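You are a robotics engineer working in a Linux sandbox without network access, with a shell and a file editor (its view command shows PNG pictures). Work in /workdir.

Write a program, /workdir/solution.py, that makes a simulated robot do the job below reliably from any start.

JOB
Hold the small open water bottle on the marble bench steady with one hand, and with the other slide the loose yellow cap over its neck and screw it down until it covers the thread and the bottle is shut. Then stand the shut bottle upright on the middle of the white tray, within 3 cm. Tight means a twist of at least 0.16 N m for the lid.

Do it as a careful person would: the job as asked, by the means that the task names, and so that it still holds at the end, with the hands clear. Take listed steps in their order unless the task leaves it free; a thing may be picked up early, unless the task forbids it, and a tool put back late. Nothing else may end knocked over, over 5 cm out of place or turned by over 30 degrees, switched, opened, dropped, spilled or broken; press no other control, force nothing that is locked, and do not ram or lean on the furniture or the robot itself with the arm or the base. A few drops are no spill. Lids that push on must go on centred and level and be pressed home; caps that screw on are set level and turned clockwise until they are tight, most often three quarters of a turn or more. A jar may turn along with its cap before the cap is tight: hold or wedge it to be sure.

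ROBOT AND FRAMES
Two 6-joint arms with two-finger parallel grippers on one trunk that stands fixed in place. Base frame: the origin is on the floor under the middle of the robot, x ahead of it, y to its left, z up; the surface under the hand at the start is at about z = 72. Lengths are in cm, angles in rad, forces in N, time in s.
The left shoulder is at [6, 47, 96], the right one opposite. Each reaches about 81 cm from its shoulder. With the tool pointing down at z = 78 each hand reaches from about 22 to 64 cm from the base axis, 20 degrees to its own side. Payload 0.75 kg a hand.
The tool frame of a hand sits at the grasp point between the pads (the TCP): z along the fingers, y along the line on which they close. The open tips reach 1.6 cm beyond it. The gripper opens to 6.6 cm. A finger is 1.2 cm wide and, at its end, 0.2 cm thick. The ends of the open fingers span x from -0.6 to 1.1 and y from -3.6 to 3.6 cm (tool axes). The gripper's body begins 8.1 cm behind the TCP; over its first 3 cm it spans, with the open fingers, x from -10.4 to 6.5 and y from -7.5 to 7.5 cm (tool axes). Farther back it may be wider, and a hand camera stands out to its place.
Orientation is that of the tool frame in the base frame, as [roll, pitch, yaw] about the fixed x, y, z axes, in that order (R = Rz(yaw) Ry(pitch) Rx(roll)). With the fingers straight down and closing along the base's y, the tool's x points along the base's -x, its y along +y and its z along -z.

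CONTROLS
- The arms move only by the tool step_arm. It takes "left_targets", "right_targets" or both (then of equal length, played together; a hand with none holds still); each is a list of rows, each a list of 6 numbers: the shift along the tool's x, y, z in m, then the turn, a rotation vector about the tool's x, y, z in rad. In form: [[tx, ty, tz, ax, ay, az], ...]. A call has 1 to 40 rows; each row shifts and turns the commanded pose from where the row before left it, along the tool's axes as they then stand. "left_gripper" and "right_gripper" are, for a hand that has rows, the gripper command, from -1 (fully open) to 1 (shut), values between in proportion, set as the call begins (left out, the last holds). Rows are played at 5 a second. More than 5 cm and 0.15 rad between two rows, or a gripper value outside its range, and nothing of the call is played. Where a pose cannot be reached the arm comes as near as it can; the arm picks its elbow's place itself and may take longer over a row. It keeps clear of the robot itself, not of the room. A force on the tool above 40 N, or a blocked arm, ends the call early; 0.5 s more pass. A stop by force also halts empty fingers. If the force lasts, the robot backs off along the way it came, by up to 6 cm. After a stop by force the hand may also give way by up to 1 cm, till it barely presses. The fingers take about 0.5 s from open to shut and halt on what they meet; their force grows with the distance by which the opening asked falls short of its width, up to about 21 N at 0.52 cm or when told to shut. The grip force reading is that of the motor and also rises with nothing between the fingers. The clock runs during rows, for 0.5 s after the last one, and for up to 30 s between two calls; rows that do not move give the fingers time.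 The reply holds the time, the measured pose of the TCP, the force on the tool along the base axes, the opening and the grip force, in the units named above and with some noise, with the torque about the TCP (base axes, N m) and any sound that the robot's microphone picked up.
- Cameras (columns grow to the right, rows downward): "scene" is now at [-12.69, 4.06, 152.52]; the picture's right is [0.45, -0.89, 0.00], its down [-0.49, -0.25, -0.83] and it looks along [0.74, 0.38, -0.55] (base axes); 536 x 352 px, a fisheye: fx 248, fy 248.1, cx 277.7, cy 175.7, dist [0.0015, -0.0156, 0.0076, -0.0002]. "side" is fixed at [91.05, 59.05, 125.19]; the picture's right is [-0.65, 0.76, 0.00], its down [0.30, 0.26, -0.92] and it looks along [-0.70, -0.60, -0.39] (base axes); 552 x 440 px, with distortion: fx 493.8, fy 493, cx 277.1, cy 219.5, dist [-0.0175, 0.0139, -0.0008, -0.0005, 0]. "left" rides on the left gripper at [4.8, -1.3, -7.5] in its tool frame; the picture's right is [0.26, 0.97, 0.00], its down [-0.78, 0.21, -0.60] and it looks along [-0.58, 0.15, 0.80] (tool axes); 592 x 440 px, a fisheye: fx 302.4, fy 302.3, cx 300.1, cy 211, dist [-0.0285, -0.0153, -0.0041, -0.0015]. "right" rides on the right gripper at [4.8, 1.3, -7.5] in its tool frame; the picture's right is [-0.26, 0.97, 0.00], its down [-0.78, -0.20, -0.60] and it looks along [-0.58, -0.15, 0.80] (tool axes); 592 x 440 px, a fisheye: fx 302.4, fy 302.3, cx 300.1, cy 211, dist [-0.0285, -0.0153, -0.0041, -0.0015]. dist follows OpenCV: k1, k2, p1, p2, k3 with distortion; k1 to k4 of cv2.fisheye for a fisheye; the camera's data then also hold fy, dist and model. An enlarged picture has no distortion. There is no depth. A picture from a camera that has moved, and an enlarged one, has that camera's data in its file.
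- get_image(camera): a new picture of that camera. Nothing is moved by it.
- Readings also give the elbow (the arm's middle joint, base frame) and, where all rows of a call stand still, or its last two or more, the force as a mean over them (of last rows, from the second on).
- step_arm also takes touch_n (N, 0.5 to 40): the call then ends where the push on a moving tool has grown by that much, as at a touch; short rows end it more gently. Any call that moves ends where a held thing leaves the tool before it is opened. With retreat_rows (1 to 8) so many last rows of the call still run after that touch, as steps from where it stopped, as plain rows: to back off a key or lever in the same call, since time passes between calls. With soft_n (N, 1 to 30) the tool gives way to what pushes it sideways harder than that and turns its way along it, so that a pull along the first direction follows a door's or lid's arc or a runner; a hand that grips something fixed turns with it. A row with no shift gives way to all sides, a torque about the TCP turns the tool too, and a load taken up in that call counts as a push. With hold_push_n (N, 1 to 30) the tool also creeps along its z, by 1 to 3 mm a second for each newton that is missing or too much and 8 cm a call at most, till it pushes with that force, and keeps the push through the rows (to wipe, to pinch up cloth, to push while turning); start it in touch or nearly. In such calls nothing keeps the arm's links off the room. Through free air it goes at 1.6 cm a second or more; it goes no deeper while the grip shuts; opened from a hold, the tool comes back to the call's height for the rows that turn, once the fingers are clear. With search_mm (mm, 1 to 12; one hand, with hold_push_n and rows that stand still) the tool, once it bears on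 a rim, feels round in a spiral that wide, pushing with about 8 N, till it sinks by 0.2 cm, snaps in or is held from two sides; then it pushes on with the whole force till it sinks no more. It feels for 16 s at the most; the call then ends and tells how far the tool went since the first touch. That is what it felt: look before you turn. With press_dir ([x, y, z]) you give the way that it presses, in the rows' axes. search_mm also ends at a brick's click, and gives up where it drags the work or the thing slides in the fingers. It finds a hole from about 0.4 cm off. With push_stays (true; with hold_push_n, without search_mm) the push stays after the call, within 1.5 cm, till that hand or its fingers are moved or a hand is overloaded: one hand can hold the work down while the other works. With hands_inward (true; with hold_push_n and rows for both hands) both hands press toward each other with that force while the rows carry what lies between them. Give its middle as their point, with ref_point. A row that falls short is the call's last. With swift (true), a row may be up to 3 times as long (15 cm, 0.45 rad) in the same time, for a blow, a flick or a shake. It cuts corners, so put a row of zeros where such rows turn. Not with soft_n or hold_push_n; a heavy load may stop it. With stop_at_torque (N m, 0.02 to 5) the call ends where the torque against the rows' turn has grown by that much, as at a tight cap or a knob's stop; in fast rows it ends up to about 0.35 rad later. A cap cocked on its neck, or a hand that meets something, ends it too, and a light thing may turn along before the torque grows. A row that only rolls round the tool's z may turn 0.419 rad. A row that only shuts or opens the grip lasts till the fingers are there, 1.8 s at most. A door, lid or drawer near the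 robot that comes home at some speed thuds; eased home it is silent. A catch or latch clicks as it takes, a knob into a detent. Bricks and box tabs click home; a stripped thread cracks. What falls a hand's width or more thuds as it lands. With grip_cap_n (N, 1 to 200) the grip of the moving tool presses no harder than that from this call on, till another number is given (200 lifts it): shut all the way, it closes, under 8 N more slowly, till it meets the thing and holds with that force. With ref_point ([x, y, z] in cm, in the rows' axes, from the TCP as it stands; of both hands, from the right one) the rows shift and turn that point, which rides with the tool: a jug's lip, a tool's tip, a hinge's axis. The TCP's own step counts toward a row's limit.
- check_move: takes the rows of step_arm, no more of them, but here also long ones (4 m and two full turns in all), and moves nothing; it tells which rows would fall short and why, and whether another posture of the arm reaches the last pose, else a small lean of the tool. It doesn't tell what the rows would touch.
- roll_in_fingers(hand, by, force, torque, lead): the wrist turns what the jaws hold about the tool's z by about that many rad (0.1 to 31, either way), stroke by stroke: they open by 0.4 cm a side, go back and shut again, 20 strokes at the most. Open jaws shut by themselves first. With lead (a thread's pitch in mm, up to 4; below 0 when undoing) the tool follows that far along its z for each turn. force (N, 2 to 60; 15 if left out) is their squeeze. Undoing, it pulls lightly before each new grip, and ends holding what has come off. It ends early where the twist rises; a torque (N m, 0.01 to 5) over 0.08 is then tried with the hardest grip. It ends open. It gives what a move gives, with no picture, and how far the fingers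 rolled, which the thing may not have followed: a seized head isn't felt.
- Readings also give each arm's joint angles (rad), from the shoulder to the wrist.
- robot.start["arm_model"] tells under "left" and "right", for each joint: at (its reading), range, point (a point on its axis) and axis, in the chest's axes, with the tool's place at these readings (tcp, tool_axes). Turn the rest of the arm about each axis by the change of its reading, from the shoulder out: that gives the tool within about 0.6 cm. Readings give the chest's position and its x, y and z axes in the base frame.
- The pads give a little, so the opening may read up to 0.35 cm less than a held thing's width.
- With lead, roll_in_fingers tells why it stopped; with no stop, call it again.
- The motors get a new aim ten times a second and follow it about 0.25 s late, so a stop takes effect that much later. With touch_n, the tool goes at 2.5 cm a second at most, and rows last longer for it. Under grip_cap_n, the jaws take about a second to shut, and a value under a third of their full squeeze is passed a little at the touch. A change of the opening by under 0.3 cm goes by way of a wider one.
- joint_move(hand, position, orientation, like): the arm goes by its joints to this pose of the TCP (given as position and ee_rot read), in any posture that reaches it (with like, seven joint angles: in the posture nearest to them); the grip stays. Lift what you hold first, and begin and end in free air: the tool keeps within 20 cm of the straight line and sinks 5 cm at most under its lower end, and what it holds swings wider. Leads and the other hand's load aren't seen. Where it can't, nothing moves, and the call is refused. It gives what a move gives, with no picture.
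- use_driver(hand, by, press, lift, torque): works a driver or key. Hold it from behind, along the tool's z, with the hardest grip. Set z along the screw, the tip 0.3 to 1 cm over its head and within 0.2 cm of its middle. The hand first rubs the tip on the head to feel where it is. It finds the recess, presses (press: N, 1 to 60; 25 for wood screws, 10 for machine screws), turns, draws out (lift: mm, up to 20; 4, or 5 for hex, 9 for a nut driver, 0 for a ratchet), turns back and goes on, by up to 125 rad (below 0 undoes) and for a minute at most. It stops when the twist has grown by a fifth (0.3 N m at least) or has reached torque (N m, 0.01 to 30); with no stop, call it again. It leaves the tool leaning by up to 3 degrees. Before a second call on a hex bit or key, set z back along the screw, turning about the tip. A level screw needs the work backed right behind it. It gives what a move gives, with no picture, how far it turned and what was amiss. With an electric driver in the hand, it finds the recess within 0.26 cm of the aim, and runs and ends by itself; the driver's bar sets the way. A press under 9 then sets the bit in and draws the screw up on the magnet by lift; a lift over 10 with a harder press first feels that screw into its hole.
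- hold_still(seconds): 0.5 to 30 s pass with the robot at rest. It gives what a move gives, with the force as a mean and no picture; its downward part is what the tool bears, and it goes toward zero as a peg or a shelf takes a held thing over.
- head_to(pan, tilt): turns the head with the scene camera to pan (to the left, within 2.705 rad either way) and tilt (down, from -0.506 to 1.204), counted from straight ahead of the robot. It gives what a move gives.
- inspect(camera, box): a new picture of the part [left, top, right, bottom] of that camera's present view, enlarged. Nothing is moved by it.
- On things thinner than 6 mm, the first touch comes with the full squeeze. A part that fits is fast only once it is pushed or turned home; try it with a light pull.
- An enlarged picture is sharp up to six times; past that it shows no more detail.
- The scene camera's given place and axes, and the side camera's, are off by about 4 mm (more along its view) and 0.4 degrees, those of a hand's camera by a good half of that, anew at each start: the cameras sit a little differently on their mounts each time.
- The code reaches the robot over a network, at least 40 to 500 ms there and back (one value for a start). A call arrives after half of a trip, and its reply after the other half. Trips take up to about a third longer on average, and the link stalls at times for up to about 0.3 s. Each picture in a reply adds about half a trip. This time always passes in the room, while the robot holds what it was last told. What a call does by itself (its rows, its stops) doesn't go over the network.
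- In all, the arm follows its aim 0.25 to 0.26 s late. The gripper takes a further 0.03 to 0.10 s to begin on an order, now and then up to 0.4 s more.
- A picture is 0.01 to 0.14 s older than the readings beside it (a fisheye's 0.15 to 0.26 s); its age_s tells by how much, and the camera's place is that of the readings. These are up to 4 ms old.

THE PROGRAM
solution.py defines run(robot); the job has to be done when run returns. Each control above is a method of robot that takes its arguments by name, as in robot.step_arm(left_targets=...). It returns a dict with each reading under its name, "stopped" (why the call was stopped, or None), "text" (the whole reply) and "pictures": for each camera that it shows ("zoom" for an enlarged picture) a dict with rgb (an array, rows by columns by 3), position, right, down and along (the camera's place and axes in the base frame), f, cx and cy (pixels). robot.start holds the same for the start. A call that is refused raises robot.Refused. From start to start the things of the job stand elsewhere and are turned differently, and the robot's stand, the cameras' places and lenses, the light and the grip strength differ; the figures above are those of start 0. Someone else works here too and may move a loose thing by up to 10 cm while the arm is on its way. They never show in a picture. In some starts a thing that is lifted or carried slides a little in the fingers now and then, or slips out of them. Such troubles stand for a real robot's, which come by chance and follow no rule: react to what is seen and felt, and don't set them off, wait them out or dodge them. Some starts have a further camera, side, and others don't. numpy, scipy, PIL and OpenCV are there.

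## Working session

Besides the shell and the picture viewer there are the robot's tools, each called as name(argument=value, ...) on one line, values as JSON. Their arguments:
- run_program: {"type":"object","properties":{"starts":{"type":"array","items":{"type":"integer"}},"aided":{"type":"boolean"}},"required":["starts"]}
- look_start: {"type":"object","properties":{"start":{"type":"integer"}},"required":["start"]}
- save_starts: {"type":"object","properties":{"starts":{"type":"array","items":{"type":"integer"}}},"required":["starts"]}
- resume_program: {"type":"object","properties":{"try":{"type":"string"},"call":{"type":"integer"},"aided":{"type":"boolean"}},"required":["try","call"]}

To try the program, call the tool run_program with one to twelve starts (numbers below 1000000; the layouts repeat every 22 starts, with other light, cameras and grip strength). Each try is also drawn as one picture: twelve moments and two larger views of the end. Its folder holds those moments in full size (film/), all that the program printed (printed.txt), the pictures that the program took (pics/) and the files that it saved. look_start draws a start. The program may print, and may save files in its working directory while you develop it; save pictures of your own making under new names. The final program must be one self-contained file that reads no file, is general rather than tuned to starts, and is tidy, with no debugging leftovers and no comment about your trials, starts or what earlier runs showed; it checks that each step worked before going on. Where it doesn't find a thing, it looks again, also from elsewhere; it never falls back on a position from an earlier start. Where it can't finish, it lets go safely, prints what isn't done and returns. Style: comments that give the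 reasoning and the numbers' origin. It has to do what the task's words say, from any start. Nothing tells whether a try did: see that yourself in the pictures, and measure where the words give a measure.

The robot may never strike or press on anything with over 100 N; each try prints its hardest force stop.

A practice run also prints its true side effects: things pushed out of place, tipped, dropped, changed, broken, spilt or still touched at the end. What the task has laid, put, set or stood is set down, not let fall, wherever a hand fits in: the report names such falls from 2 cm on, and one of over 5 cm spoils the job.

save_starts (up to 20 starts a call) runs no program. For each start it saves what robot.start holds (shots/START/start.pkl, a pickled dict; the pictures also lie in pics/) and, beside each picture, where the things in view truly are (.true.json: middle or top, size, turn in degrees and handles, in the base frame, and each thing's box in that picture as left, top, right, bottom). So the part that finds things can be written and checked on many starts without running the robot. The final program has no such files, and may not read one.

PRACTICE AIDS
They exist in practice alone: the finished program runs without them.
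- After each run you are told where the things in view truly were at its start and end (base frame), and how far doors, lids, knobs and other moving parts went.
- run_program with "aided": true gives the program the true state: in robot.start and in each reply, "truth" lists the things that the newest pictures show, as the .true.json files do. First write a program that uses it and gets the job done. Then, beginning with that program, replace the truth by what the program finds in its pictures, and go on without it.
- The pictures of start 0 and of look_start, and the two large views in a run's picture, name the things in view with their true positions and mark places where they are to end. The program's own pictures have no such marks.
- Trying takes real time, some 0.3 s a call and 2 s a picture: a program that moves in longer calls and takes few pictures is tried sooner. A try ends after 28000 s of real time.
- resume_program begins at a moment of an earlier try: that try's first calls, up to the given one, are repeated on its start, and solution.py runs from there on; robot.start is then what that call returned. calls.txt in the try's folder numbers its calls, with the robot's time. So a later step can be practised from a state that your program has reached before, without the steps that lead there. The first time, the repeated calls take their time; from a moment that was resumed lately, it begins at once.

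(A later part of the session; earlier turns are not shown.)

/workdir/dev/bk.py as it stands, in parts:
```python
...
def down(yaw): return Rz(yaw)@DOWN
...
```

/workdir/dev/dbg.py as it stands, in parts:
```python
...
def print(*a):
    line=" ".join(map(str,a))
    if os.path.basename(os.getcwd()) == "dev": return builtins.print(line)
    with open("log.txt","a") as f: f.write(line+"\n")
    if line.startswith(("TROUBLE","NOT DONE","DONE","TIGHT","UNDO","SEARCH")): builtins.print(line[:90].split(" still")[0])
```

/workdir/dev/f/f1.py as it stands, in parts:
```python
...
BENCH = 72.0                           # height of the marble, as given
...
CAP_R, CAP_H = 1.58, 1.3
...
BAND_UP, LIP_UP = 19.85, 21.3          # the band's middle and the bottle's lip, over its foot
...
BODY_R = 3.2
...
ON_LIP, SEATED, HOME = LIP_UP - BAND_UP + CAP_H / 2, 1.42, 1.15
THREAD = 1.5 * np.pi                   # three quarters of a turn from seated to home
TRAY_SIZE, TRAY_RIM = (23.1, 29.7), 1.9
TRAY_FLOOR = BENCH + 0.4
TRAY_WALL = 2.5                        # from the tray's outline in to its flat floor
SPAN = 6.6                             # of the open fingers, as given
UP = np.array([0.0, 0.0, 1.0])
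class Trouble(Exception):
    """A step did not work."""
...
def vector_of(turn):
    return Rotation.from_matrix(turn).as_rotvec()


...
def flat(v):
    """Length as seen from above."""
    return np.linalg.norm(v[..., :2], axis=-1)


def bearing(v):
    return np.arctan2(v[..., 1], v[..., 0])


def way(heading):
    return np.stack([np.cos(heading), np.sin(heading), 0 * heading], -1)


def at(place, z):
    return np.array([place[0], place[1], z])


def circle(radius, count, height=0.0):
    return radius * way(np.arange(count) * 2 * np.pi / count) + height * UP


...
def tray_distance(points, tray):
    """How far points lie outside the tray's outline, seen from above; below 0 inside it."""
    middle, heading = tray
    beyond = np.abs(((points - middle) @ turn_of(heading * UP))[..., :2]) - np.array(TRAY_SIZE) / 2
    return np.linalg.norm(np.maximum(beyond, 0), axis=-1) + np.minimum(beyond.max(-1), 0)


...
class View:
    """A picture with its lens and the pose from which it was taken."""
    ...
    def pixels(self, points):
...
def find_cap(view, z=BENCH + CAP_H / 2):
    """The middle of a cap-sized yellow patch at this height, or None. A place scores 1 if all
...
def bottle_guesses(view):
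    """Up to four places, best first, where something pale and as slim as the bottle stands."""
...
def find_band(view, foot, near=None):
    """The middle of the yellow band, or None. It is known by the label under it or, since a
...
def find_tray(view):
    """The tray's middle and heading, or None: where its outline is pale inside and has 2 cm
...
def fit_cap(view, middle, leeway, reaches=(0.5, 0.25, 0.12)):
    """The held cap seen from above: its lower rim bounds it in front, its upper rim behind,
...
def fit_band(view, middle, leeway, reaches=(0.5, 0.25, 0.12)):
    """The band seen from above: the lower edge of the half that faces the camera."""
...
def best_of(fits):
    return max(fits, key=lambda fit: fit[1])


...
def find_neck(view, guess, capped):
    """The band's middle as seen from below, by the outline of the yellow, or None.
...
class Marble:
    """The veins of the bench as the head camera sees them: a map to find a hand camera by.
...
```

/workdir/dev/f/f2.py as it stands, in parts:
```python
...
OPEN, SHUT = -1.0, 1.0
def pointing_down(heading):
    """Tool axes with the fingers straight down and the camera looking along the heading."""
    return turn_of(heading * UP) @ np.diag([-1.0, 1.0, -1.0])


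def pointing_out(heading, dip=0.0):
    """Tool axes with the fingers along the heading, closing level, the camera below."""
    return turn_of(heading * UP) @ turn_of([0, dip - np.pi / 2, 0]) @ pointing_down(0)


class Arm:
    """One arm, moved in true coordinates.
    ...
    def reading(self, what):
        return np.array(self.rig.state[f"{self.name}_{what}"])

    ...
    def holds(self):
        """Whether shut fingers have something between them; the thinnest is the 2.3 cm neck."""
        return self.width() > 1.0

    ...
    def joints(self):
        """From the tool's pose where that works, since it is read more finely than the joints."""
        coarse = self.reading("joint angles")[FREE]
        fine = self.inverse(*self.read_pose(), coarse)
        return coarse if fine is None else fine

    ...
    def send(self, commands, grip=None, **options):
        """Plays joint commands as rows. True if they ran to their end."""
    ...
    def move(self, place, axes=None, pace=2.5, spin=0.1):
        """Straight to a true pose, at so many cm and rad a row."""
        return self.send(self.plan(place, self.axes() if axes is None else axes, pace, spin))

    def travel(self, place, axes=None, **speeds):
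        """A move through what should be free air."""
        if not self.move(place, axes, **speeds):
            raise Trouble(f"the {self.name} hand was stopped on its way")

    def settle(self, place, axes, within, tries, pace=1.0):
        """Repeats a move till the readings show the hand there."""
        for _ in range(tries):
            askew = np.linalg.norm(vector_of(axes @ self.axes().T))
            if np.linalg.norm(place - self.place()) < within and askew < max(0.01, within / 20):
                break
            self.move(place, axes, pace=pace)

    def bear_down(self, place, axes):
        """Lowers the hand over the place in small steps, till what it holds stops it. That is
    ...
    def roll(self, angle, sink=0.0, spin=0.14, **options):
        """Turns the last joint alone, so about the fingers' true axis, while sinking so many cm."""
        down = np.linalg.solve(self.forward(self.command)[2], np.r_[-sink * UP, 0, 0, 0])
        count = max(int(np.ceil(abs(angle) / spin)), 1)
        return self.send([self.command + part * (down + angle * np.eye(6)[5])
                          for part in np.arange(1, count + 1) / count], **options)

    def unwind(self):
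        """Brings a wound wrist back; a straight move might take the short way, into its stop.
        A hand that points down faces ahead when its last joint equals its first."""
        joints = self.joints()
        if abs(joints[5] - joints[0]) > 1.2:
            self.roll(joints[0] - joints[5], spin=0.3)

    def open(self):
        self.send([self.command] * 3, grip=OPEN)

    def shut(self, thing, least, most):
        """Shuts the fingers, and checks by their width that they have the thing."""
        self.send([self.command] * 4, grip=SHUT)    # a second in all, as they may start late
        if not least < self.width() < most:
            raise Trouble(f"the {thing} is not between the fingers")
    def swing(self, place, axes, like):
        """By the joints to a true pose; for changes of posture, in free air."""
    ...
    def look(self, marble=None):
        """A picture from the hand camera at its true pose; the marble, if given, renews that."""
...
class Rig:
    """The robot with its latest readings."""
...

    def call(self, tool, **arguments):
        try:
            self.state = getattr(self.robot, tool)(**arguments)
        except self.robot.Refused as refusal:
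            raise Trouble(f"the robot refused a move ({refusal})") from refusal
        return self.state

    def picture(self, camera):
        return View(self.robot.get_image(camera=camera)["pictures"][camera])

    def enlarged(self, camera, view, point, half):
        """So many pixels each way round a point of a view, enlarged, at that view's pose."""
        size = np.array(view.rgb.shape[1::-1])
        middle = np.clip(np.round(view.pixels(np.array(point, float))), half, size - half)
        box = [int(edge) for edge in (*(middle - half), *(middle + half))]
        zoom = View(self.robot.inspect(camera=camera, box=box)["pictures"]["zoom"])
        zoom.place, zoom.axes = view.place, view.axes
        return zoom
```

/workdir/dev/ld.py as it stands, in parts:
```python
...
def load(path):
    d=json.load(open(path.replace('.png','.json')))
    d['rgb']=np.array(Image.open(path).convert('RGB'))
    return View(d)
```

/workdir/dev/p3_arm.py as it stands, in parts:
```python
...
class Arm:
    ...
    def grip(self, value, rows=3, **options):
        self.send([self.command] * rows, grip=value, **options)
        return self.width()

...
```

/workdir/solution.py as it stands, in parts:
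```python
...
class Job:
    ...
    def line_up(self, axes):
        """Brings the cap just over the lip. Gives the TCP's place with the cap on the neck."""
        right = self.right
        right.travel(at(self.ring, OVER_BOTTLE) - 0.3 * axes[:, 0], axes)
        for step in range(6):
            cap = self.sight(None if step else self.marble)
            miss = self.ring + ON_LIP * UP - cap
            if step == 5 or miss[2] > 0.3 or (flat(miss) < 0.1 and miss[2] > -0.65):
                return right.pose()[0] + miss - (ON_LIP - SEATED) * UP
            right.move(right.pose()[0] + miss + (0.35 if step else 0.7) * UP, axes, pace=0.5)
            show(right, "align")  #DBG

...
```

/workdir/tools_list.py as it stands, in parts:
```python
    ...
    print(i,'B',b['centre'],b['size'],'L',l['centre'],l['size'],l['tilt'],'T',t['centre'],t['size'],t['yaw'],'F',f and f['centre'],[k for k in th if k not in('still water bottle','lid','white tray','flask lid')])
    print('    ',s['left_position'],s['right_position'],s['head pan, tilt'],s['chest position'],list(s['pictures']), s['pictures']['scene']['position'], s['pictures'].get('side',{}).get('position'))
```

```bash
cd /workdir/dev/f && python3 - <<'E'
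s=open('f2.py').read()
s=s.replace('''    def open(self):
        self.send([self.command] * 3, grip=OPEN)

    def shut(self, thing, least, most):
        """Shuts the fingers, and checks by their width that they have the thing."""
        self.send([self.command] * 4, grip=SHUT)    # a second in all, as they may start late
''','''    def grip(self, value):
        """Takes a second: the fingers need half of one, and may begin as much late."""
        self.send([self.command] * 4, grip=value)

    def grasp(self, thing, least, most):
        """Shuts the fingers, and checks by their width that they have the thing."""
        self.grip(SHUT)
''')
open('f2.py','w').write(s)
E
cat > f3.py <<'E'


# ---------------------------------------------------------------- the job

# Beside the shoulders: above the bottle, and out of the head camera's view of the bench.
PARK = {"left": np.array([22.0, 42.0, 110.0]), "right": np.array([28.0, -42.0, 110.0])}
# From these places the hand cameras cover the part of the bench that the arms reach.
LOOKOUTS = [("right", 30, -25), ("left", 30, 20), ("right", 28, -5), ("right", 44, -25), ("left", 44, 25)]
HAND = 20.0                # wrist to TCP, from the arm's model
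NECK_GRIP = 0.9            # TCP over the band; the slanted tips then end where the cone begins
BODY_GRIP = 12.0           # TCP over the foot: high, to be stiff, but 2 cm under the cone
CAP_GRIP = 1.25            # TCP over the cap's middle; the tips then end 0.3 over its lower rim
OVER_BOTTLE = BENCH + LIP_UP + 2.3 + CAP_H / 2 + CAP_GRIP    # a held cap clears the lip by 2.3
# Readings of a grip lie up to 0.35 under the true width, and over it if the grip is askew.
CAP_WIDTH, NECK_WIDTH, BODY_WIDTH = (2.7, 3.4), (2.0, 3.5), (5.3, 6.3)
WIND = 2.7                 # the last joint is wound this far; its stops are at 3.05
LEAD = (SEATED - HOME) / THREAD     # how far the cap sinks per rad
TIGHT = 0.16               # as given
ROUNDS = 12                # a job without a hitch takes three at most


class Job:
    """What is known of the things, and the steps that are done to them."""

    def __init__(self, robot):
        self.rig = Rig(robot)
        self.left, self.right = self.rig.left, self.rig.right
        self.wide = self.marble = None     # the head camera's whole picture, and the bench's map
        self.tray = None                   # middle and heading
        self.band = None                   # its middle stands for the bottle's place
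        self.floor = BENCH                 # what the bottle stands on
        self.cap = None                    # where it lies, or last lay, on the bench
        self.cap_in_hand = self.capped = self.shut = False

    # ---- looking

    def survey(self):
        """Clears the hands away and finds everything anew."""
        self.let_go()
        self.rig.call("head_to", pan=0, tilt=0.85)     # at the middle of the arms' range
        self.wide = self.rig.picture("scene")
        left_half, right_half = self.half_bench(1), self.half_bench(-1)
        self.marble = Marble([left_half, right_half])
        self.tray = self.search("tray", find_tray, [left_half, self.wide])
        guesses = bottle_guesses(self.wide)
        if self.band is not None:     # where it was just put: its label is lost against the tray
            guesses.insert(0, at(self.band, BENCH))
        views = (self.from_head(guess + 13 * UP, 40) for guess in guesses)     # label to lip
        self.band, on_neck = self.search("bottle", self.find_bottle, views)
        self.floor, self.capped = self.floor_at(self.band), on_neck or self.shut
        if not self.capped:
            self.cap = self.search("cap", find_cap, [right_half, left_half])

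    def from_head(self, point, half):
        return self.rig.enlarged("scene", self.wide, point, half)

    def half_bench(self, side):
        return self.from_head([45, 25 * side, BENCH], 90)

    def search(self, name, finder, views):
        """Tries the head's views first, then the hand cameras from several places."""
        for view in views:
            found = finder(view)
            if found is not None:
                return found
        for side, x, y in LOOKOUTS:
            arm = getattr(self.rig, side)
            arm.travel(np.array([x, y, BENCH + LIP_UP + 12]), pointing_down(0))
            found = finder(arm.look(self.marble))
            self.park(arm)
            if found is not None:
                return found
        raise Trouble(f"the {name} is not to be seen")

    def find_bottle(self, view):
        """The band's middle and whether the cap is on the neck, or None."""
        band = find_band(view, BENCH)
        if band is not None and self.floor_at(band) > BENCH:
            band = find_band(view, TRAY_FLOOR)
        if band is None:
            return None
        cap = find_cap(view, band[2] + HOME)
        on_neck = cap is not None and flat(cap - band) < CAP_R
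        return (at(cap, band[2]) if on_neck else band), on_neck

    def check_bottle(self):
        """Where the head camera sees the band now. Someone may have moved the bottle, so this
        comes before each approach; 1.2 cm off still leaves the neck between open fingers."""
        view = self.from_head(self.band - 7 * UP, 40)
        seen = find_cap(view, self.band[2] + HOME) if self.capped else find_band(view, self.floor, self.band)
        if seen is None or flat(seen - self.band) > 1.2:
            raise Trouble("the bottle is not where it was")
        return at(seen, self.floor + BAND_UP)

    # ---- where there is room

    def floor_at(self, place):
        return TRAY_FLOOR if tray_distance(place, self.tray) < 0 else BENCH

    def room_at(self, places):
        """How much a bottle standing at these places has to spare from tray rim and cap."""
        out = tray_distance(places, self.tray)
        room = np.maximum(out, -out - TRAY_WALL)
        return (room if self.capped else np.minimum(room, flat(places - self.cap) - CAP_R)) - BODY_R

    def side_heading(self, place):
        """The level left hand points away from its shoulder, but is turned right as far as keeps
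        it off the robot's platform: the wrist ahead of x = 26, the gripper's wide body, 11 cm
        behind the TCP, ahead of 29."""
        room = np.minimum((place[..., 0] - 26) / HAND, (place[..., 0] - 29) / 11)
        return np.minimum(bearing(place - self.left.shoulder), -np.arccos(np.clip(room, -0.2, 1)))

    def stretch(self, places):
        """By how much the left arm is too short to lift the bottle at these places. By the arm's
        model its wrist then gets 48.5 cm from the shoulder."""
        return flat(places - HAND * way(self.side_heading(places)) - self.left.shoulder) - 48.5

    def unfit(self, places):
        """By how much a place for the open bottle fails its worst demand; below 0 it is good."""
        lacks = [self.stretch(places),
                 flat(places - self.right.shoulder) - 53.5,       # right hand's reach over the lip
                 28 - places[..., 0],                             # left hand off the platform
                 BODY_R + 1.1 - tray_distance(places, self.tray)]
        if not self.capped:
            # The right gripper, 7.5 cm to each side, has to get at the cap past the bottle and
            # past the left gripper's body, which reaches up to 10.4 cm from its axis.
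            left_body = places - 13 * way(self.side_heading(places))
            lacks += [7.5 + BODY_R + 1.6 - flat(places - self.cap), 7.5 + 10.4 - flat(left_body - self.cap)]
        return np.max(lacks, 0)

    # ---- carrying and letting go

    def carry(self, arm, goal, attitude, leg, slide):
        """Lifts the held bottle, takes it toward goal() in legs and sets it down.

        attitude(place) gives the hand's axes, slide() how far the bottle has sunk in the
        fingers. It goes low, so that it stays standing should it slip out. One that has slid,
        or is barely squeezed, is set down at the first free place, to be gripped anew.
        True if it got there.
        """
        place = arm.place()
        over_foot, sunk, arrived = place[2] - self.floor, 0.0, False
        free = self.room_at(np.linspace(self.band, goal(), 30)).min() > 0.5
        foot = (self.floor if free else BENCH + TRAY_RIM) + 1.5    # more than a loaded arm sags
        try:
            for _ in range(30):
                high, ahead = foot + over_foot + sunk, at(goal() - place, 0)
                if arm.place()[2] > high - 0.4:     # up first, then along
                    place = place + ahead * min(1, leg / max(flat(ahead), 1e-6))
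                arm.travel(at(place, high), attitude(place), pace=0.9, spin=0.05)    # no sloshing
                sunk = slide()
                arrived = flat(goal() - arm.place()) < 0.6
                loose = sunk > 0.4 or arm.reading("gripper_force") < 8
                if arrived or (loose and self.room_at(place) > 0.5):
                    break
        finally:
            self.floor = self.floor_at(place)
            self.band = at(place, self.floor + BAND_UP)
            if arm.holds():
                self.set_down(arm, at(place, self.floor + over_foot + sunk), attitude(place))
        return arrived

    def set_down(self, arm, place, axes):
        """Lowers the bottle, the last part in 0.4 cm steps till the hand sinks no more."""
        if arm.place()[2] > place[2] + 1.2:
            arm.move(place + 0.8 * UP, axes, pace=0.5)
        heights = [arm.place()[2]]
        for _ in range(12):
            arm.move(at(place, heights[-1] - 0.4), axes, pace=0.2)
            heights.append(arm.place()[2])
            # Friction alone can stall the arm for one step, so above the place it takes two.
            steps = 1 if heights[-1] < place[2] else 2
            if len(heights) > steps and heights[-1 - steps] - heights[-1] < 0.12 * steps:
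                break
        arm.grip(OPEN)

    def lay_cap(self, place):
        """Carries the cap level from where the hand is to over the place, and sets it down."""
        right, axes = self.right, self.right.axes()
        right.move(at(place, right.place()[2]), axes, pace=1.5)
        right.move(place + (CAP_GRIP + 1.0) * UP, axes, pace=2.0)
        right.bear_down(place, axes)
        right.grip(OPEN)
        self.cap_in_hand = False

    def park(self, arm):
        """Takes an open hand straight up off whatever it is at, then aside."""
        place = arm.place()
        if arm.joints()[4] < 0.3:      # the wrist is bent up: a level hand, in another posture
            arm.move(at(place, BENCH + LIP_UP + 12.5))     # its body, too, is then over the cap
            arm.swing(PARK[arm.name], pointing_down(0), arm.rest)
            return
        if place[2] < OVER_BOTTLE - 0.5:
            arm.move(at(place, OVER_BOTTLE + 1), pace=1.5)
        arm.unwind()
        if np.linalg.norm(place - PARK[arm.name]) > 2:
            arm.move(PARK[arm.name], pointing_down(0))

    def let_go(self):
        """Lays a held cap back, opens both hands and parks them. The bottle is never in the air
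        here, since carry() sets it down whatever happens."""
        right = self.right
        if self.cap_in_hand and right.holds():
            right.settle(at(right.place(), OVER_BOTTLE), right.axes(), 1.0, 2)
            right.unwind()
            right.move(at(self.cap, OVER_BOTTLE), self.over_cap())
            self.lay_cap(self.cap)
        self.cap_in_hand = False
        for arm in (right, self.left):
            if arm.width() < SPAN - 0.15:
                arm.grip(OPEN)
        for arm in (right, self.left):
            self.park(arm)

    # ---- making room

    def make_room(self):
        """Shifts the bottle to the nearest place with 1.8 cm to spare, which is about how far
        off it may land; if the cap leaves no such place, lays that aside first."""
        places = np.mgrid[24:52:0.5, -28:12:0.5, 0:1].reshape(3, -1).T + self.band[2] * UP
        blocked = self.room_at(np.linspace(self.band, places, 20)[3:]).min(0) < 1
        cost = np.maximum(self.unfit(places), -1.8) + blocked + 0.01 * flat(places - self.band)
        spot = places[cost.argmin()]
        aside = np.array([[x, -30.0, BENCH + CAP_H / 2] for x in (30, 38, 46)])    # before the right arm
        cap_can_go = not self.capped and flat(self.cap - self.band) > 12 and self.cap[1] > aside[0, 1] + 8
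        if self.unfit(spot) > -0.7 and cap_can_go:
            self.pick_cap()
            self.right.travel(self.right.place() + 1.5 * UP, pace=1.0)
            self.lay_cap(aside[flat(aside - self.band).argmax()])
        else:
            self.shift_bottle(spot)

    def slanted(self, place):
        """The right hand's axes at the neck: steep, or flatter where it must reach far."""
        out = place - self.right.shoulder
        return pointing_out(bearing(out), np.interp(flat(out), [62, 72], [1.0, 0.6]))

    def home_on_band(self):
        view = self.right.look(self.marble)
        self.band, seen = fit_band(view, self.band, (0.4, 0.4, 0.05), (0.8, 0.5, 0.25, 0.12))
        if seen < 0.4:
            raise Trouble("the bottle is not where it was")

    def shift_bottle(self, spot):
        """The right hand carries the bottle by its neck. The legs are 2.5 cm, less than the
        foot's radius, so that a bottle that has slid and drags is not tipped."""
        right, axes = self.right, self.slanted(self.band)
        right.travel(self.band + NECK_GRIP * UP - 11 * axes[:, 2], axes)
        right.look(self.marble)
        self.check_bottle()
        for back in (5, 0):
            right.travel(self.band + NECK_GRIP * UP - back * axes[:, 2], axes, pace=1.5)
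            self.home_on_band()
        for _ in range(8):
            right.settle(self.band + NECK_GRIP * UP, self.slanted(self.band), 0.25, 3)
            right.grasp("neck", *NECK_WIDTH)
            self.home_on_band()
            in_tool = (self.band - right.place()) @ right.axes()
            if self.carry(right, lambda: spot, self.slanted, 2.5, lambda: self.band_sunk(in_tool)):
                break
            self.home_on_band()
        right.travel(right.place() - 8 * right.axes()[:, 2], pace=1.5)

    def band_sunk(self, in_tool):
        """How far the right camera sees the band below its former place in the tool's axes."""
        right = self.right
        view = right.look(self.marble)
        was = right.place() + right.axes() @ in_tool
        band, seen = best_of(fit_band(view, was - low * UP, (0.05, 0.05, 0.3)) for low in (0, 0.6, 1.2, 1.8))
        if seen < 0.3 or not right.holds():
            raise Trouble("the bottle has slipped from the fingers")
        return was[2] - band[2]

    # ---- holding the bottle

    def reach_bottle(self):
        """The left hand comes level round the neck, where it has 2 cm to spare on each side."""
        left, heading = self.left, self.side_heading(self.band)
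        standoff = self.band - 13 * way(heading)
        wrist = standoff - HAND * way(heading) - left.shoulder
        posture = [-bearing(wrist), 0.2, 2.2, 0, -0.8, 0]      # elbow up, wrist bent up
        left.swing(at(standoff, BENCH + LIP_UP + 10.5), pointing_out(heading, 0.1), posture)
        self.check_bottle()
        for height, dip in ((-1, 0.42), (-3, 0.5)):            # dipped, the camera sees marble
            left.travel(standoff + height * UP, pointing_out(heading, dip))
            if left.look(self.marble).located:
                break
        else:
            raise Trouble("the left hand cannot tell where it is")
        for back in (7, 3, 0):
            self.check_bottle()
            left.travel(self.band - UP - back * way(heading), pointing_out(heading), pace=1.5)
            self.home_on_neck()

    def home_on_neck(self):
        """The level hand sees no marble, so the neck tells it where it is."""
        seen = find_neck(self.left.look(), self.band, self.capped)
        if seen is None:
            raise Trouble("the left hand does not see the neck")
        self.left.shift = self.left.shift + self.band - seen

    def hold_bottle(self):
        """The fingers, only 0.2 cm wider than the body, slide down over it from the neck, where
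        the cone guides them."""
        left, level = self.left, pointing_out(self.side_heading(self.band))
        left.settle(self.band - 2.5 * UP, level, 0.15, 3)
        self.home_on_neck()
        body = at(self.band, self.floor + BODY_GRIP)
        left.settle(body + 4 * UP, level, 0.15, 2)
        left.travel(body, level, pace=0.6)
        left.grasp("bottle", *BODY_WIDTH)
        self.band = self.check_bottle()

    # ---- the cap

    def over_cap(self):
        """The right hand's axes at the cap. Near the bottle it turns its narrow side to that."""
        toward = bearing(self.band - self.cap)
        return pointing_down(toward - np.pi / 2 * np.sign(toward) if flat(self.band - self.cap) < 17 else 0)

    def pick_cap(self):
        """Comes straight down on the cap, finding it anew at three heights."""
        right, axes = self.right, self.over_cap()
        right.travel(at(self.cap, OVER_BOTTLE + 1), axes)
        for height in (16, 7, 3.5):
            right.travel(at(self.cap, BENCH + height), axes, pace=2.0)
            cap = find_cap(right.look(self.marble))
            if cap is None or flat(cap - self.cap) > 2.0:     # the room beside it was reckoned there
                raise Trouble("the cap is not where it was")
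            self.cap = cap
        goal = self.cap + CAP_GRIP * UP
        right.settle(goal + 0.6 * UP, axes, 0.15, 2)     # centred before the tips near the bench
        right.settle(goal, axes, 0.12, 3)
        right.grasp("cap", *CAP_WIDTH)
        self.cap_in_hand = True

    def sight(self, marble=None):
        """The middle of the held cap, which may have slid in the fingers. Renews the band's
        place from the same picture, so that the camera's own error cancels between the two."""
        right = self.right
        if right.width() < CAP_WIDTH[0] - 0.2:
            raise Trouble("the cap has slipped from the fingers")
        zoom = self.rig.enlarged("right", right.look(marble), self.band + 2 * UP, 110)
        cap, cap_seen = best_of(fit_cap(zoom, right.place() + (CAP_GRIP + slid) * right.axes()[:, 2], 0.3)
                                for slid in (0, 0.6))
        # The cap is blacked out, or its edge would be taken for the band's.
        outline = cap + np.r_[circle(CAP_R + 0.1, 36, -CAP_H / 2), circle(CAP_R + 0.1, 36, CAP_H / 2)]
        cv2.fillConvexPoly(zoom.rgb, cv2.convexHull(zoom.pixels(outline).round().astype(np.int32)), (0, 0, 0))
        guesses = at(self.band, self.floor + BAND_UP) + np.r_[circle(0, 1), circle(0.6, 4)]
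        band, band_seen = best_of(fit_band(zoom, guess, (0.5, 0.5, 0.15)) for guess in guesses)
        if min(cap_seen, band_seen) < 0.35:
            raise Trouble("cap and neck are not to be made out")
        self.band = band
        return cap

    def line_up(self, axes):
        """Brings the cap just over the lip, to within 0.1 cm of the neck's axis. Gives the TCP's
        place for the cap to sit on the neck."""
        right = self.right
        right.travel(at(self.band, OVER_BOTTLE) - 0.3 * axes[:, 0], axes)   # a little back: more band shows
        for step in range(6):
            miss = -self.sight(None if step else self.marble) + self.band + ON_LIP * UP
            if step == 5 or miss[2] > 0.3 or (flat(miss) < 0.1 and miss[2] > -0.65):
                return right.place() + miss - (ON_LIP - SEATED) * UP
            right.move(right.place() + miss + (0.35 if step else 0.7) * UP, axes, pace=0.5)

    def set_cap_on(self):
        """Slides the held cap over the neck. On the lip it stands 0.7 cm higher than seated,
        and is then lifted and lined up again."""
        right = self.right
        axes = pointing_down(bearing(-right.axes()[:, 0]))
        for _ in range(3):
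            right.settle(at(right.place(), OVER_BOTTLE), axes, 1.0, 2, pace=3.0)
            seat = self.line_up(axes)
            right.move(seat - 0.15 * UP, axes, pace=0.25)
            right.bear_down(seat, axes)
            if right.place()[2] < seat[2] + 0.4:
                break
        self.capped, self.cap_in_hand = True, False

    def grip_on_neck(self, angle):
        """Lets the cap settle level on the neck, winds the last joint to this angle and grips
        the cap anew, centred and at full depth."""
        right = self.right
        right.grip(OPEN)
        right.roll(angle - right.joints()[5], spin=0.3)
        right.look(self.marble)
        axes = pointing_down(bearing(-right.axes()[:, 0]))
        for _ in range(2):
            cap = find_cap(right.look(), self.floor + BAND_UP + SEATED)
            if cap is None or flat(cap - self.band) > CAP_R:
                raise Trouble("the cap is not on the neck")
            right.settle(cap + CAP_GRIP * UP, axes, 0.12, 3)
        right.grasp("cap", *CAP_WIDTH)

    def turn_cap(self):
        """Turns the cap clockwise in one stroke. True if it ran its thread and then came tight."""
        right = self.right
        # Three quarters of the thread must run free; a cap that binds sooner is cocked.
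        free = []
        for _ in range(3):
            if not right.roll(THREAD / 4, THREAD / 4 * LEAD, 0.12, stop_at_torque=0.3):
                return False
            free.append(right.reading("wrist_torque")[2])
        if free[-1] > 0.25:
            return False
        # What was read meanwhile is the wrist's own friction, 0.12 N m at most, and is taken off.
        friction, twist, firm = min(np.median(free), 0.12), 0.0, 0
        for _ in range(30):
            angle, spin = (0.25, 0.085) if twist < 0.1 else (0.06, 0.03)     # gently, once it bites
            angle = min(angle, right.limits[1, 5] - 0.05 - right.joints()[5])
            if angle < 0.03:
                break
            right.roll(angle, angle * LEAD, spin)
            if right.width() < CAP_WIDTH[0]:
                raise Trouble("the cap has slipped from the fingers")
            # The reading scatters by 0.05: three times that much over tight, or once twice tight.
            twist = right.reading("wrist_torque")[2] - friction
            firm += twist > TIGHT + 0.05
            if firm == 3 or twist > 2 * TIGHT:
                return True
        return False

    def screw_cap(self):
        right = self.right
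        if self.capped:
            right.travel(at(self.band, OVER_BOTTLE), pointing_down(0))
        else:
            self.pick_cap()
        for _ in range(3):
            if self.cap_in_hand:
                self.set_cap_on()
            self.grip_on_neck(-WIND)
            right.bear_down(right.place(), right.axes())     # onto the thread's start
            if self.turn_cap():
                self.shut = True
                right.grip(OPEN)
                self.park(right)
                return
            print("The cap did not run its thread; it is taken off and set on anew.")
            self.grip_on_neck(WIND)
            for _ in range(2):
                right.roll(-WIND, -WIND * LEAD)
            self.capped, self.cap_in_hand = False, True
        raise Trouble("the cap does not catch the thread")

    # ---- to the tray

    def stand_on_tray(self):
        """The left hand carries the bottle by the neck, with the cap's rim resting on its fingers."""
        left = self.left

        def level(place):
            return pointing_out(self.side_heading(place))

        left.grip(OPEN)
        left.travel(at(left.place(), self.band[2] - 1), level(self.band), pace=1.0)
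        self.home_on_neck()
        left.settle(self.band - 0.15 * UP, level(self.band), 0.15, 3)
        left.grasp("neck", *NECK_WIDTH)
        width = left.width()
        self.carry(left, lambda: self.tray[0], level, 8, lambda: self.cap_sunk(width))

    def cap_sunk(self, width):
        """Fingers that stand wider have the cap between them, not on them: it is 1 cm lower.
        On the last leg the head camera also tells anew where tray and cap are, for the tray
        may have been moved, and the arm's error changes with its posture."""
        left = self.left
        if not left.holds():
            raise Trouble("the bottle has slipped from the fingers")
        sunk, place = 1.0 if left.width() > width + 0.2 else 0.0, left.place()
        if flat(self.tray[0] - place) < 8:
            self.tray = find_tray(self.half_bench(1)) or self.tray
            cap = find_cap(self.from_head(place, 20), place[2] + HOME + 0.15 - sunk)
            if cap is not None:
                left.shift = left.shift + at(cap - place, 0)
        return sunk

    # ---- all together

    def work(self):
        """Looks, does what is left to do, and looks again. True once it sees the job done."""
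        shifts, troubles = 0, []
        for _ in range(ROUNDS):
            try:
                self.survey()
                # The 3 cm allowed, less 1 cm for the error of seeing bottle and tray.
                if self.shut and flat(self.band - self.tray[0]) < 2.0:
                    return True
                lack = self.stretch(self.band) if self.shut else self.unfit(self.band)
                if lack > (0 if shifts < 3 else 1):     # where room is scarce, the spare 1 cm must do
                    shifts += 1
                    self.make_room()
                    continue
                self.reach_bottle()
                if not self.shut:
                    self.hold_bottle()
                    self.screw_cap()
                self.stand_on_tray()
            except Trouble as trouble:
                print(f"Letting go and looking again: {trouble}.")
                troubles.append(str(trouble))
                if troubles[-3:] == [str(trouble)] * 3:
                    break
        return False


def run(robot):
    job = Job(robot)
    if job.work():
        print("Done: the bottle is shut and stands on the middle of the tray.")
        return
    try:
        job.let_go()
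    except Trouble as trouble:
        print(f"The hands are not parked: {trouble}.")
    if not job.shut:
        print("Not done: the cap is not screwed on tight.")
    print("Not done: the bottle does not stand on the middle of the tray.")
E
cat f1.py f2.py f3.py > final.py; python3 -c "import ast;ast.parse(open('final.py').read())"; wc final.py; awk 'length>112{print FILENAME": "FNR": "length}' final.py; python3 -m pyflakes final.py 2>&1 | head
```

```text
 1184  7380 57622 final.py
python3.13: No module named pyflakes
```

```bash
cd /workdir/dev/f && python3 - <<'E'
s=open('f3.py').read()
a='''            miss = -self.sight(None if step else self.marble) + self.band + ON_LIP * UP
'''
b='''            cap = self.sight(None if step else self.marble)
            miss = self.band + ON_LIP * UP - cap
'''
assert a in s; s=s.replace(a,b); open('f3.py','w').write(s)
s=open('f2.py').read()
a=s[s.index('    def call(self, tool'):s.index('    def enlarged(')]
b='''    def ask(self, tool, **arguments):
        try:
            return getattr(self.robot, tool)(**arguments)
        except self.robot.Refused as refusal:
            raise Trouble(f"the robot refused {tool} ({refusal})") from refusal

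    def act(self, tool, **arguments):
        self.state = self.ask(tool, **arguments)
        return self.state

    def picture(self, camera):
        return View(self.ask("get_image", camera=camera)["pictures"][camera])

'''
s=s.replace(a,b).replace('self.robot.inspect(camera=camera, box=box)','self.ask("inspect", camera=camera, box=box)').replace('rig.call(','rig.act(')
open('f2.py','w').write(s)
s=open('f3.py').read().replace('rig.call(','rig.act(');open('f3.py','w').write(s)
E
cat > trace.py <<'E'


# ======== development overlay: logging only
import builtins, os, functools
np.set_printoptions(precision=2, suppress=True, linewidth=200)
TRUTH = {}
def log(*a):
    with open("log.txt", "a") as f: f.write(" ".join(map(str, a)) + "\n")
def print(*a):
    builtins.print(*a); log("PRINT", *a, truth())
def truth():
    return " ".join(f"{n[0].upper()}{TRUTH[n]['centre']} {TRUTH[n]['yaw']} t{TRUTH[n]['tilt']};" for n in ("still water bottle", "lid") if n in TRUTH)
_ask = Rig.ask
def ask(self, tool, **k):
    r = _ask(self, tool, **k); self.n = getattr(self, "n", 0) + 1
    for t in r.get("truth") or []: TRUTH[t["name"]] = t
    if r.get("stopped"): log("   >>", r["stopped"])
    if "heard" in r.get("text", ""): log("   >>", [l for l in r["text"].split("\n") if "heard" in l])
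    return r
Rig.ask = ask
_send = Arm.send
def send(self, commands, grip=None, **o):
    ok = _send(self, commands, grip, **o)
    log(f"#{self.rig.n} [{self.rig.state['time']}]", self.name[0], self.place(), "q6 %.2f" % self.reading("joint angles")[6], "Tz", self.reading("wrist_torque")[2], "w", self.width(), self.reading("gripper_force"), truth())
    return ok
Arm.send = send
_look = Arm.look
def look(self, marble=None):
    v = _look(self, marble)
    if marble is not None: log("   look", self.name, v.located, self.shift, np.degrees(vector_of(self.twist)))
    return v
Arm.look = look
def wrap(name):
    f = getattr(Job, name)
    @functools.wraps(f)
    def g(self, *a, **k):
        log(">", name)
        r = f(self, *a, **k)
        if r is not None: log("<", name, r)
        if name == "survey": log("< survey band", self.band, "cap", self.cap, "tray", self.tray, "capped", self.capped, "unfit", self.unfit(self.band), truth())
        return r
    setattr(Job, name, g)
for n in "survey check_bottle carry set_down lay_cap make_room shift_bottle band_sunk reach_bottle hold_bottle pick_cap sight line_up set_cap_on grip_on_neck turn_cap stand_on_tray cap_sunk".split(): wrap(n)
E
cat > faults.py <<'E'


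# ======== development overlay: faults, chosen by the start's readings
def once(name, after):
    f = getattr(Job, name); state = []
    def g(self, *a, **k):
        r = f(self, *a, **k)
        if not state:
            state.append(1); log("FAULT after", name)
            r2 = after(self, r)
            return r if r2 is None else r2
        return r
    setattr(Job, name, g)
def boom(self, r): raise Trouble("faked")
def off(what, d):
    def after(self, r):
        if what == "tray": self.tray = (self.tray[0] + [*d, 0], self.tray[1])
        else: setattr(self, what, getattr(self, what) + [*d, 0])
    return after
def force(which):
    f = Job.search
    def g(self, name, finder, views):
        r = f(self, name, finder, [] if name in which else views)
        log("SEARCH", name, r); return r
    Job.search = g
def midscrew():
    f = Arm.roll; n = []
    def g(self, angle, *a, **k):
        r = f(self, angle, *a, **k)
        if "stop_at_torque" in k:
            n.append(1)
            if len(n) == 2: raise Trouble("faked mid screw")
        return r
    Arm.roll = g
def sight2():
    f = Job.sight; n = []
    def g(self, *a):
        n.append(1)
        if len(n) == 2: raise Trouble("faked sight")
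        return f(self, *a)
    Job.sight = g
FAULTS = {
 "undo": lambda: once("turn_cap", lambda s, r: False),
 "mid": midscrew,
 "sight": sight2,
 "band+x": lambda: once("survey", off("band", (7, 0))),
 "band-y": lambda: once("survey", off("band", (2, -7))),
 "band-x": lambda: once("survey", off("band", (-6, 4))),
 "cap": lambda: once("hold_bottle", off("cap", (-4, -6))),
 "tray": lambda: once("screw_cap", off("tray", (6, -7))),
 "tray2": lambda: once("screw_cap", off("tray", (-3, 9))),
 "ftray": lambda: force(["tray"]),
 "fbottle": lambda: force(["bottle"]),
 "fcap": lambda: force(["cap"]),
}
_run = run
def run(robot):
    key = str(list(robot.start["head pan, tilt"])) + str([round(x) for x in robot.start["left_position"]])
    name = PLAN.get(key); builtins.print("fault", name)
    if name: FAULTS[name]()
    _run(robot)
E
cat > mk.sh <<'E'
cd /workdir/dev/f; cat f1.py f2.py f3.py > final.py; cat final.py "$@" > /workdir/solution.py
E
cat > plan.py <<'E'
import pickle,sys
P={}
for a in sys.argv[1:]:
    s,n=a.split(':'); S=pickle.load(open(f'/workdir/shots/{s}/start.pkl','rb'))
    P[str(list(S["head pan, tilt"]))+str([round(x) for x in S["left_position"]])]=n
open('/workdir/dev/f/planned.py','w').write('PLAN = '+repr(P)+'\n'); print(P)
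E
ls /workdir/shots | tr '\n' ' '; python3 plan.py 0:undo 5:mid 7:sight 9:band+x 1:band-y 10:band-x 3:cap 4:tray 6:tray2 8:ftray 11:fbottle 2:fcap; sh mk.sh trace.py faults.py planned.py; cd /tmp && python3 -c "
import sys;sys.path.insert(0,'/workdir');import solution"
```

```text
0 1 10 11 12 13 14 15 16 17 18 19 2 20 21 22 23 24 25 26 27 28 29 3 30 31 32 33 34 35 36 37 38 39 4 5 6 7 8 9 {'[0.469, 0.588][27, 11, 107]': 'undo', '[-0.204, 0.756][34, 9, 104]': 'mid', '[0.316, 1.07][28, 9, 107]': 'sight', '[0.421, 1.183][29, 5, 108]': 'band+x', '[-0.215, 0.586][34, 10, 104]': 'band-y', '[0.417, 0.888][32, 16, 108]': 'band-x', '[-0.387, 1.107][27, 11, 107]': 'cap', '[0.623, 0.852][31, 16, 104]': 'tray', '[-0.264, 0.719][34, 9, 104]': 'tray2', '[0.407, 1.056][29, 4, 104]': 'ftray', '[0.518, 0.888][35, 8, 104]': 'fbottle', '[-0.286, 1.201][35, 8, 104]': 'fcap'}
```

run_program(starts=[0,5,7,9,1,10,3,4,6,8,11,2], aided=true)

```text
start 0: the program ran to its end; ended at 263 s after 220 calls; force stops 0; side effects: none; picture: runs/033_start0/film.png
truly, at the start (base frame, cm): still water bottle middle [36.8, -11.2, 82.6], turned 81.0 degrees; white tray middle [41.6, 23.5, 72.9], turned 94.0 degrees; lid middle [39.0, -20.0, 72.6], turned -90.0 degrees; flask lid middle [72.5, -0.9, 101.2], turned -87.0 degrees
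truly, at the end (base frame, cm): still water bottle middle [40.7, 24.3, 83.0], turned 113.0 degrees; white tray middle [41.6, 23.5, 72.9], turned 94.0 degrees; lid middle [40.7, 24.3, 93.4], turned 80.0 degrees
fault undo
The cap did not run its thread; it is taken off and set on anew.
Done: the bottle is shut and stands on the middle of the tray.

start 5: the program ran to its end; ended at 374 s after 218 calls; force stops 0; side effects: none; picture: runs/033_start5/film.png
truly, at the start (base frame, cm): still water bottle middle [31.8, -5.5, 82.6], turned -34.0 degrees; white tray middle [40.3, 22.3, 72.9], turned 30.0 degrees; lid middle [39.0, -20.0, 72.6], turned -90.0 degrees; flask lid middle [72.5, -0.9, 101.2], turned -87.0 degrees; steel flask middle [72.6, -2.4, 86.6], turned -87.0 degrees
truly, at the end (base frame, cm): still water bottle middle [40.8, 22.1, 83.0], turned -6.0 degrees; white tray middle [40.3, 22.3, 72.9], turned 30.0 degrees; lid middle [40.8, 22.1, 93.4], turned 58.0 degrees
fault mid
Letting go and looking again: faked mid screw.
The cap did not run its thread; it is taken off and set on anew.
Done: the bottle is shut and stands on the middle of the tray.

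start 7: the program ran to its end; ended at 279 s after 179 calls; force stops 0; side effects: none; picture: runs/033_start7/film.png
truly, at the start (base frame, cm): still water bottle middle [41.1, -9.4, 82.6], turned -122.0 degrees; white tray middle [44.9, 16.5, 72.9], turned -127.0 degrees; lid middle [39.0, -25.0, 72.6], turned -90.0 degrees
truly, at the end (base frame, cm): still water bottle middle [45.1, 16.4, 83.0], turned -102.0 degrees; white tray middle [44.9, 16.5, 72.9], turned -127.0 degrees; lid middle [45.1, 16.4, 93.4], turned 4.0 degrees
truly, parts that move: left low cupboard door turns from 0 (shut) to 108 (open) degrees: 0 at the start, 0 to 0 on the way, 0 at the end
fault sight
Letting go and looking again: faked sight.
Done: the bottle is shut and stands on the middle of the tray.

start 9: the program ran to its end; ended at 180 s after 120 calls; force stops 0; side effects: none; picture: runs/033_start9/film.png
truly, at the start (base frame, cm): still water bottle middle [41.4, -7.4, 82.6], turned 119.0 degrees; white tray middle [39.8, 16.4, 72.9], turned 98.0 degrees; lid middle [39.0, -25.0, 72.6], turned -90.0 degrees; flask lid middle [72.5, -5.9, 101.2], turned -87.0 degrees; steel flask middle [72.6, -7.5, 86.6], turned -87.0 degrees
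truly, at the end (base frame, cm): still water bottle middle [40.1, 16.5, 83.0], turned 131.0 degrees; white tray middle [39.8, 16.4, 72.9], turned 98.0 degrees; lid middle [40.1, 16.5, 93.4], turned 18.0 degrees
fault band+x
Letting go and looking again: the bottle is not where it was.
Done: the bottle is shut and stands on the middle of the tray.

start 1: the program ran to its end; ended at 299 s after 209 calls; force stops 0; side effects: none; picture: runs/033_start1/film.png
truly, at the start (base frame, cm): still water bottle middle [52.4, -7.5, 82.6], turned -152.0 degrees; white tray middle [47.2, 25.3, 72.9], turned 90.0 degrees; lid middle [39.0, -20.0, 72.6], turned -90.0 degrees; flask lid middle [72.5, -0.9, 101.2], turned -87.0 degrees; steel flask middle [72.6, -2.4, 86.6], turned -87.0 degrees
truly, at the end (base frame, cm): still water bottle middle [47.2, 25.0, 83.0], turned -111.0 degrees; white tray middle [47.2, 25.3, 72.9], turned 90.0 degrees; lid middle [47.2, 25.0, 93.4], turned 18.0 degrees
truly, parts that move: left low cupboard door turns from 0 (shut) to 108 (open) degrees: 0 at the start, 0 to 0 on the way, 0 at the end
fault band-y
Letting go and looking again: the bottle is not where it was.
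Done: the bottle is shut and stands on the middle of the tray.

start 10: the program ran to its end; ended at 258 s after 157 calls; force stops 0; side effects: none; picture: runs/033_start10/film.png
truly, at the start (base frame, cm): still water bottle middle [47.7, -4.2, 82.6], turned 54.0 degrees; white tray middle [40.5, 34.1, 72.9], turned 20.0 degrees; lid middle [39.0, -20.0, 72.6], turned -90.0 degrees; flask lid middle [72.5, -0.9, 101.2], turned -87.0 degrees
truly, at the end (base frame, cm): still water bottle middle [41.4, 35.1, 83.0], turned 78.0 degrees; white tray middle [40.5, 34.1, 72.9], turned 20.0 degrees; lid middle [41.4, 35.1, 93.4], turned 4.0 degrees
fault band-x
Letting go and looking again: the bottle is not where it was.
Done: the bottle is shut and stands on the middle of the tray.

start 3: the program ran to its end; ended at 228 s after 179 calls; force stops 0; side effects: none; picture: runs/033_start3/film.png
truly, at the start (base frame, cm): still water bottle middle [33.4, -5.2, 82.6], turned 165.0 degrees; white tray middle [37.4, 16.8, 72.9], turned 11.0 degrees; lid middle [39.0, -20.0, 72.6], turned -90.0 degrees
truly, at the end (base frame, cm): still water bottle middle [37.4, 17.0, 83.0], turned 177.0 degrees; white tray middle [37.4, 16.8, 72.9], turned 11.0 degrees; lid middle [37.4, 17.0, 93.4], turned 17.0 degrees
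fault cap
Letting go and looking again: the cap is not where it was.
Done: the bottle is shut and stands on the middle of the tray.

start 4: the program ran to its end; ended at 200 s after 142 calls; force stops 0; side effects: none; picture: runs/033_start4/film.png
truly, at the start (base frame, cm): still water bottle middle [39.9, -3.2, 82.6], turned 169.0 degrees; white tray middle [43.1, 24.1, 72.9], turned -140.0 degrees; lid middle [39.0, -20.0, 72.6], turned -90.0 degrees; flask lid middle [72.5, -0.9, 101.2], turned -87.0 degrees
truly, at the end (base frame, cm): still water bottle middle [42.3, 23.8, 83.0], turned -163.0 degrees; white tray middle [43.1, 24.1, 72.9], turned -140.0 degrees; lid middle [42.3, 23.8, 93.4], turned 32.0 degrees
fault tray
Done: the bottle is shut and stands on the middle of the tray.

start 6: the program ran to its end; ended at 235 s after 135 calls; force stops 0; side effects: none; picture: runs/033_start6/film.png
truly, at the start (base frame, cm): still water bottle middle [41.7, -12.6, 82.6], turned 177.0 degrees; white tray middle [35.8, 11.0, 72.9], turned -120.0 degrees; lid middle [39.0, -25.0, 72.6], turned -90.0 degrees; flask lid middle [72.5, -5.9, 101.2], turned -87.0 degrees; steel flask middle [72.6, -7.4, 86.6], turned -87.0 degrees
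truly, at the end (base frame, cm): still water bottle middle [36.2, 10.7, 83.0], turned -177.0 degrees; white tray middle [35.8, 11.0, 72.9], turned -120.0 degrees; lid middle [36.2, 10.7, 93.4], turned -12.0 degrees
fault tray2
Done: the bottle is shut and stands on the middle of the tray.

start 8: the program ran to its end; ended at 290 s after 179 calls; force stops 0; side effects: none; picture: runs/033_start8/film.png
truly, at the start (base frame, cm): still water bottle middle [34.8, -19.0, 82.6], turned 133.0 degrees; white tray middle [40.3, 19.2, 72.9], turned -147.0 degrees; lid middle [44.0, -20.0, 72.6], turned -90.0 degrees
truly, at the end (base frame, cm): still water bottle middle [41.0, 19.7, 83.0], turned 174.0 degrees; white tray middle [40.3, 19.2, 72.9], turned -147.0 degrees; lid middle [41.0, 19.7, 93.4], turned 22.0 degrees
truly, parts that move: top chest drawer slides from 0 (shut) to 343 (open) mm: 0 at the start, 0 to 0 on the way, 0 at the end; left low cupboard door turns from 0 (shut) to 108 (open) degrees: 0 at the start, 0 to 0 on the way, 0 at the end
fault ftray
Letting go and looking again: the bottle has slipped from the fingers.
Done: the bottle is shut and stands on the middle of the tray.

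start 11: the program ran to its end; ended at 387 s after 203 calls; force stops 0; side effects: none; picture: runs/033_start11/film.png
truly, at the start (base frame, cm): still water bottle middle [41.7, -10.2, 82.6], turned 142.0 degrees; white tray middle [47.3, 15.4, 72.9], turned 1.0 degrees; lid middle [44.0, -20.0, 72.6], turned -90.0 degrees; flask lid middle [77.5, -0.9, 101.2], turned -87.0 degrees
truly, at the end (base frame, cm): still water bottle middle [47.0, 14.7, 83.0], turned 168.0 degrees; white tray middle [47.3, 15.4, 72.9], turned 1.0 degrees; lid middle [47.0, 14.7, 93.4], turned 8.0 degrees
truly, parts that move: top chest drawer slides from 0 (shut) to 343 (open) mm: 0 at the start, 0 to 0 on the way, 0 at the end; left low cupboard door turns from 0 (shut) to 108 (open) degrees: 0 at the start, 0 to 0 on the way, 0 at the end
fault fbottle
Letting go and looking again: the bottle is not to be seen.
Done: the bottle is shut and stands on the middle of the tray.

start 2: the program ran to its end; ended at 224 s after 163 calls; force stops 0; side effects: none; picture: runs/033_start2/film.png
truly, at the start (base frame, cm): still water bottle middle [54.1, -11.1, 82.6], turned 97.0 degrees; white tray middle [37.4, 21.8, 72.9], turned -122.0 degrees; lid middle [39.0, -20.0, 72.6], turned -90.0 degrees; flask lid middle [72.5, -0.9, 101.2], turned -87.0 degrees; steel flask middle [72.6, -2.4, 86.6], turned -87.0 degrees
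truly, at the end (base frame, cm): still water bottle middle [38.5, 21.3, 83.0], turned 117.0 degrees; white tray middle [37.4, 21.8, 72.9], turned -122.0 degrees; lid middle [38.5, 21.3, 93.4], turned 8.0 degrees
fault fcap
Done: the bottle is shut and stands on the middle of the tray.
```

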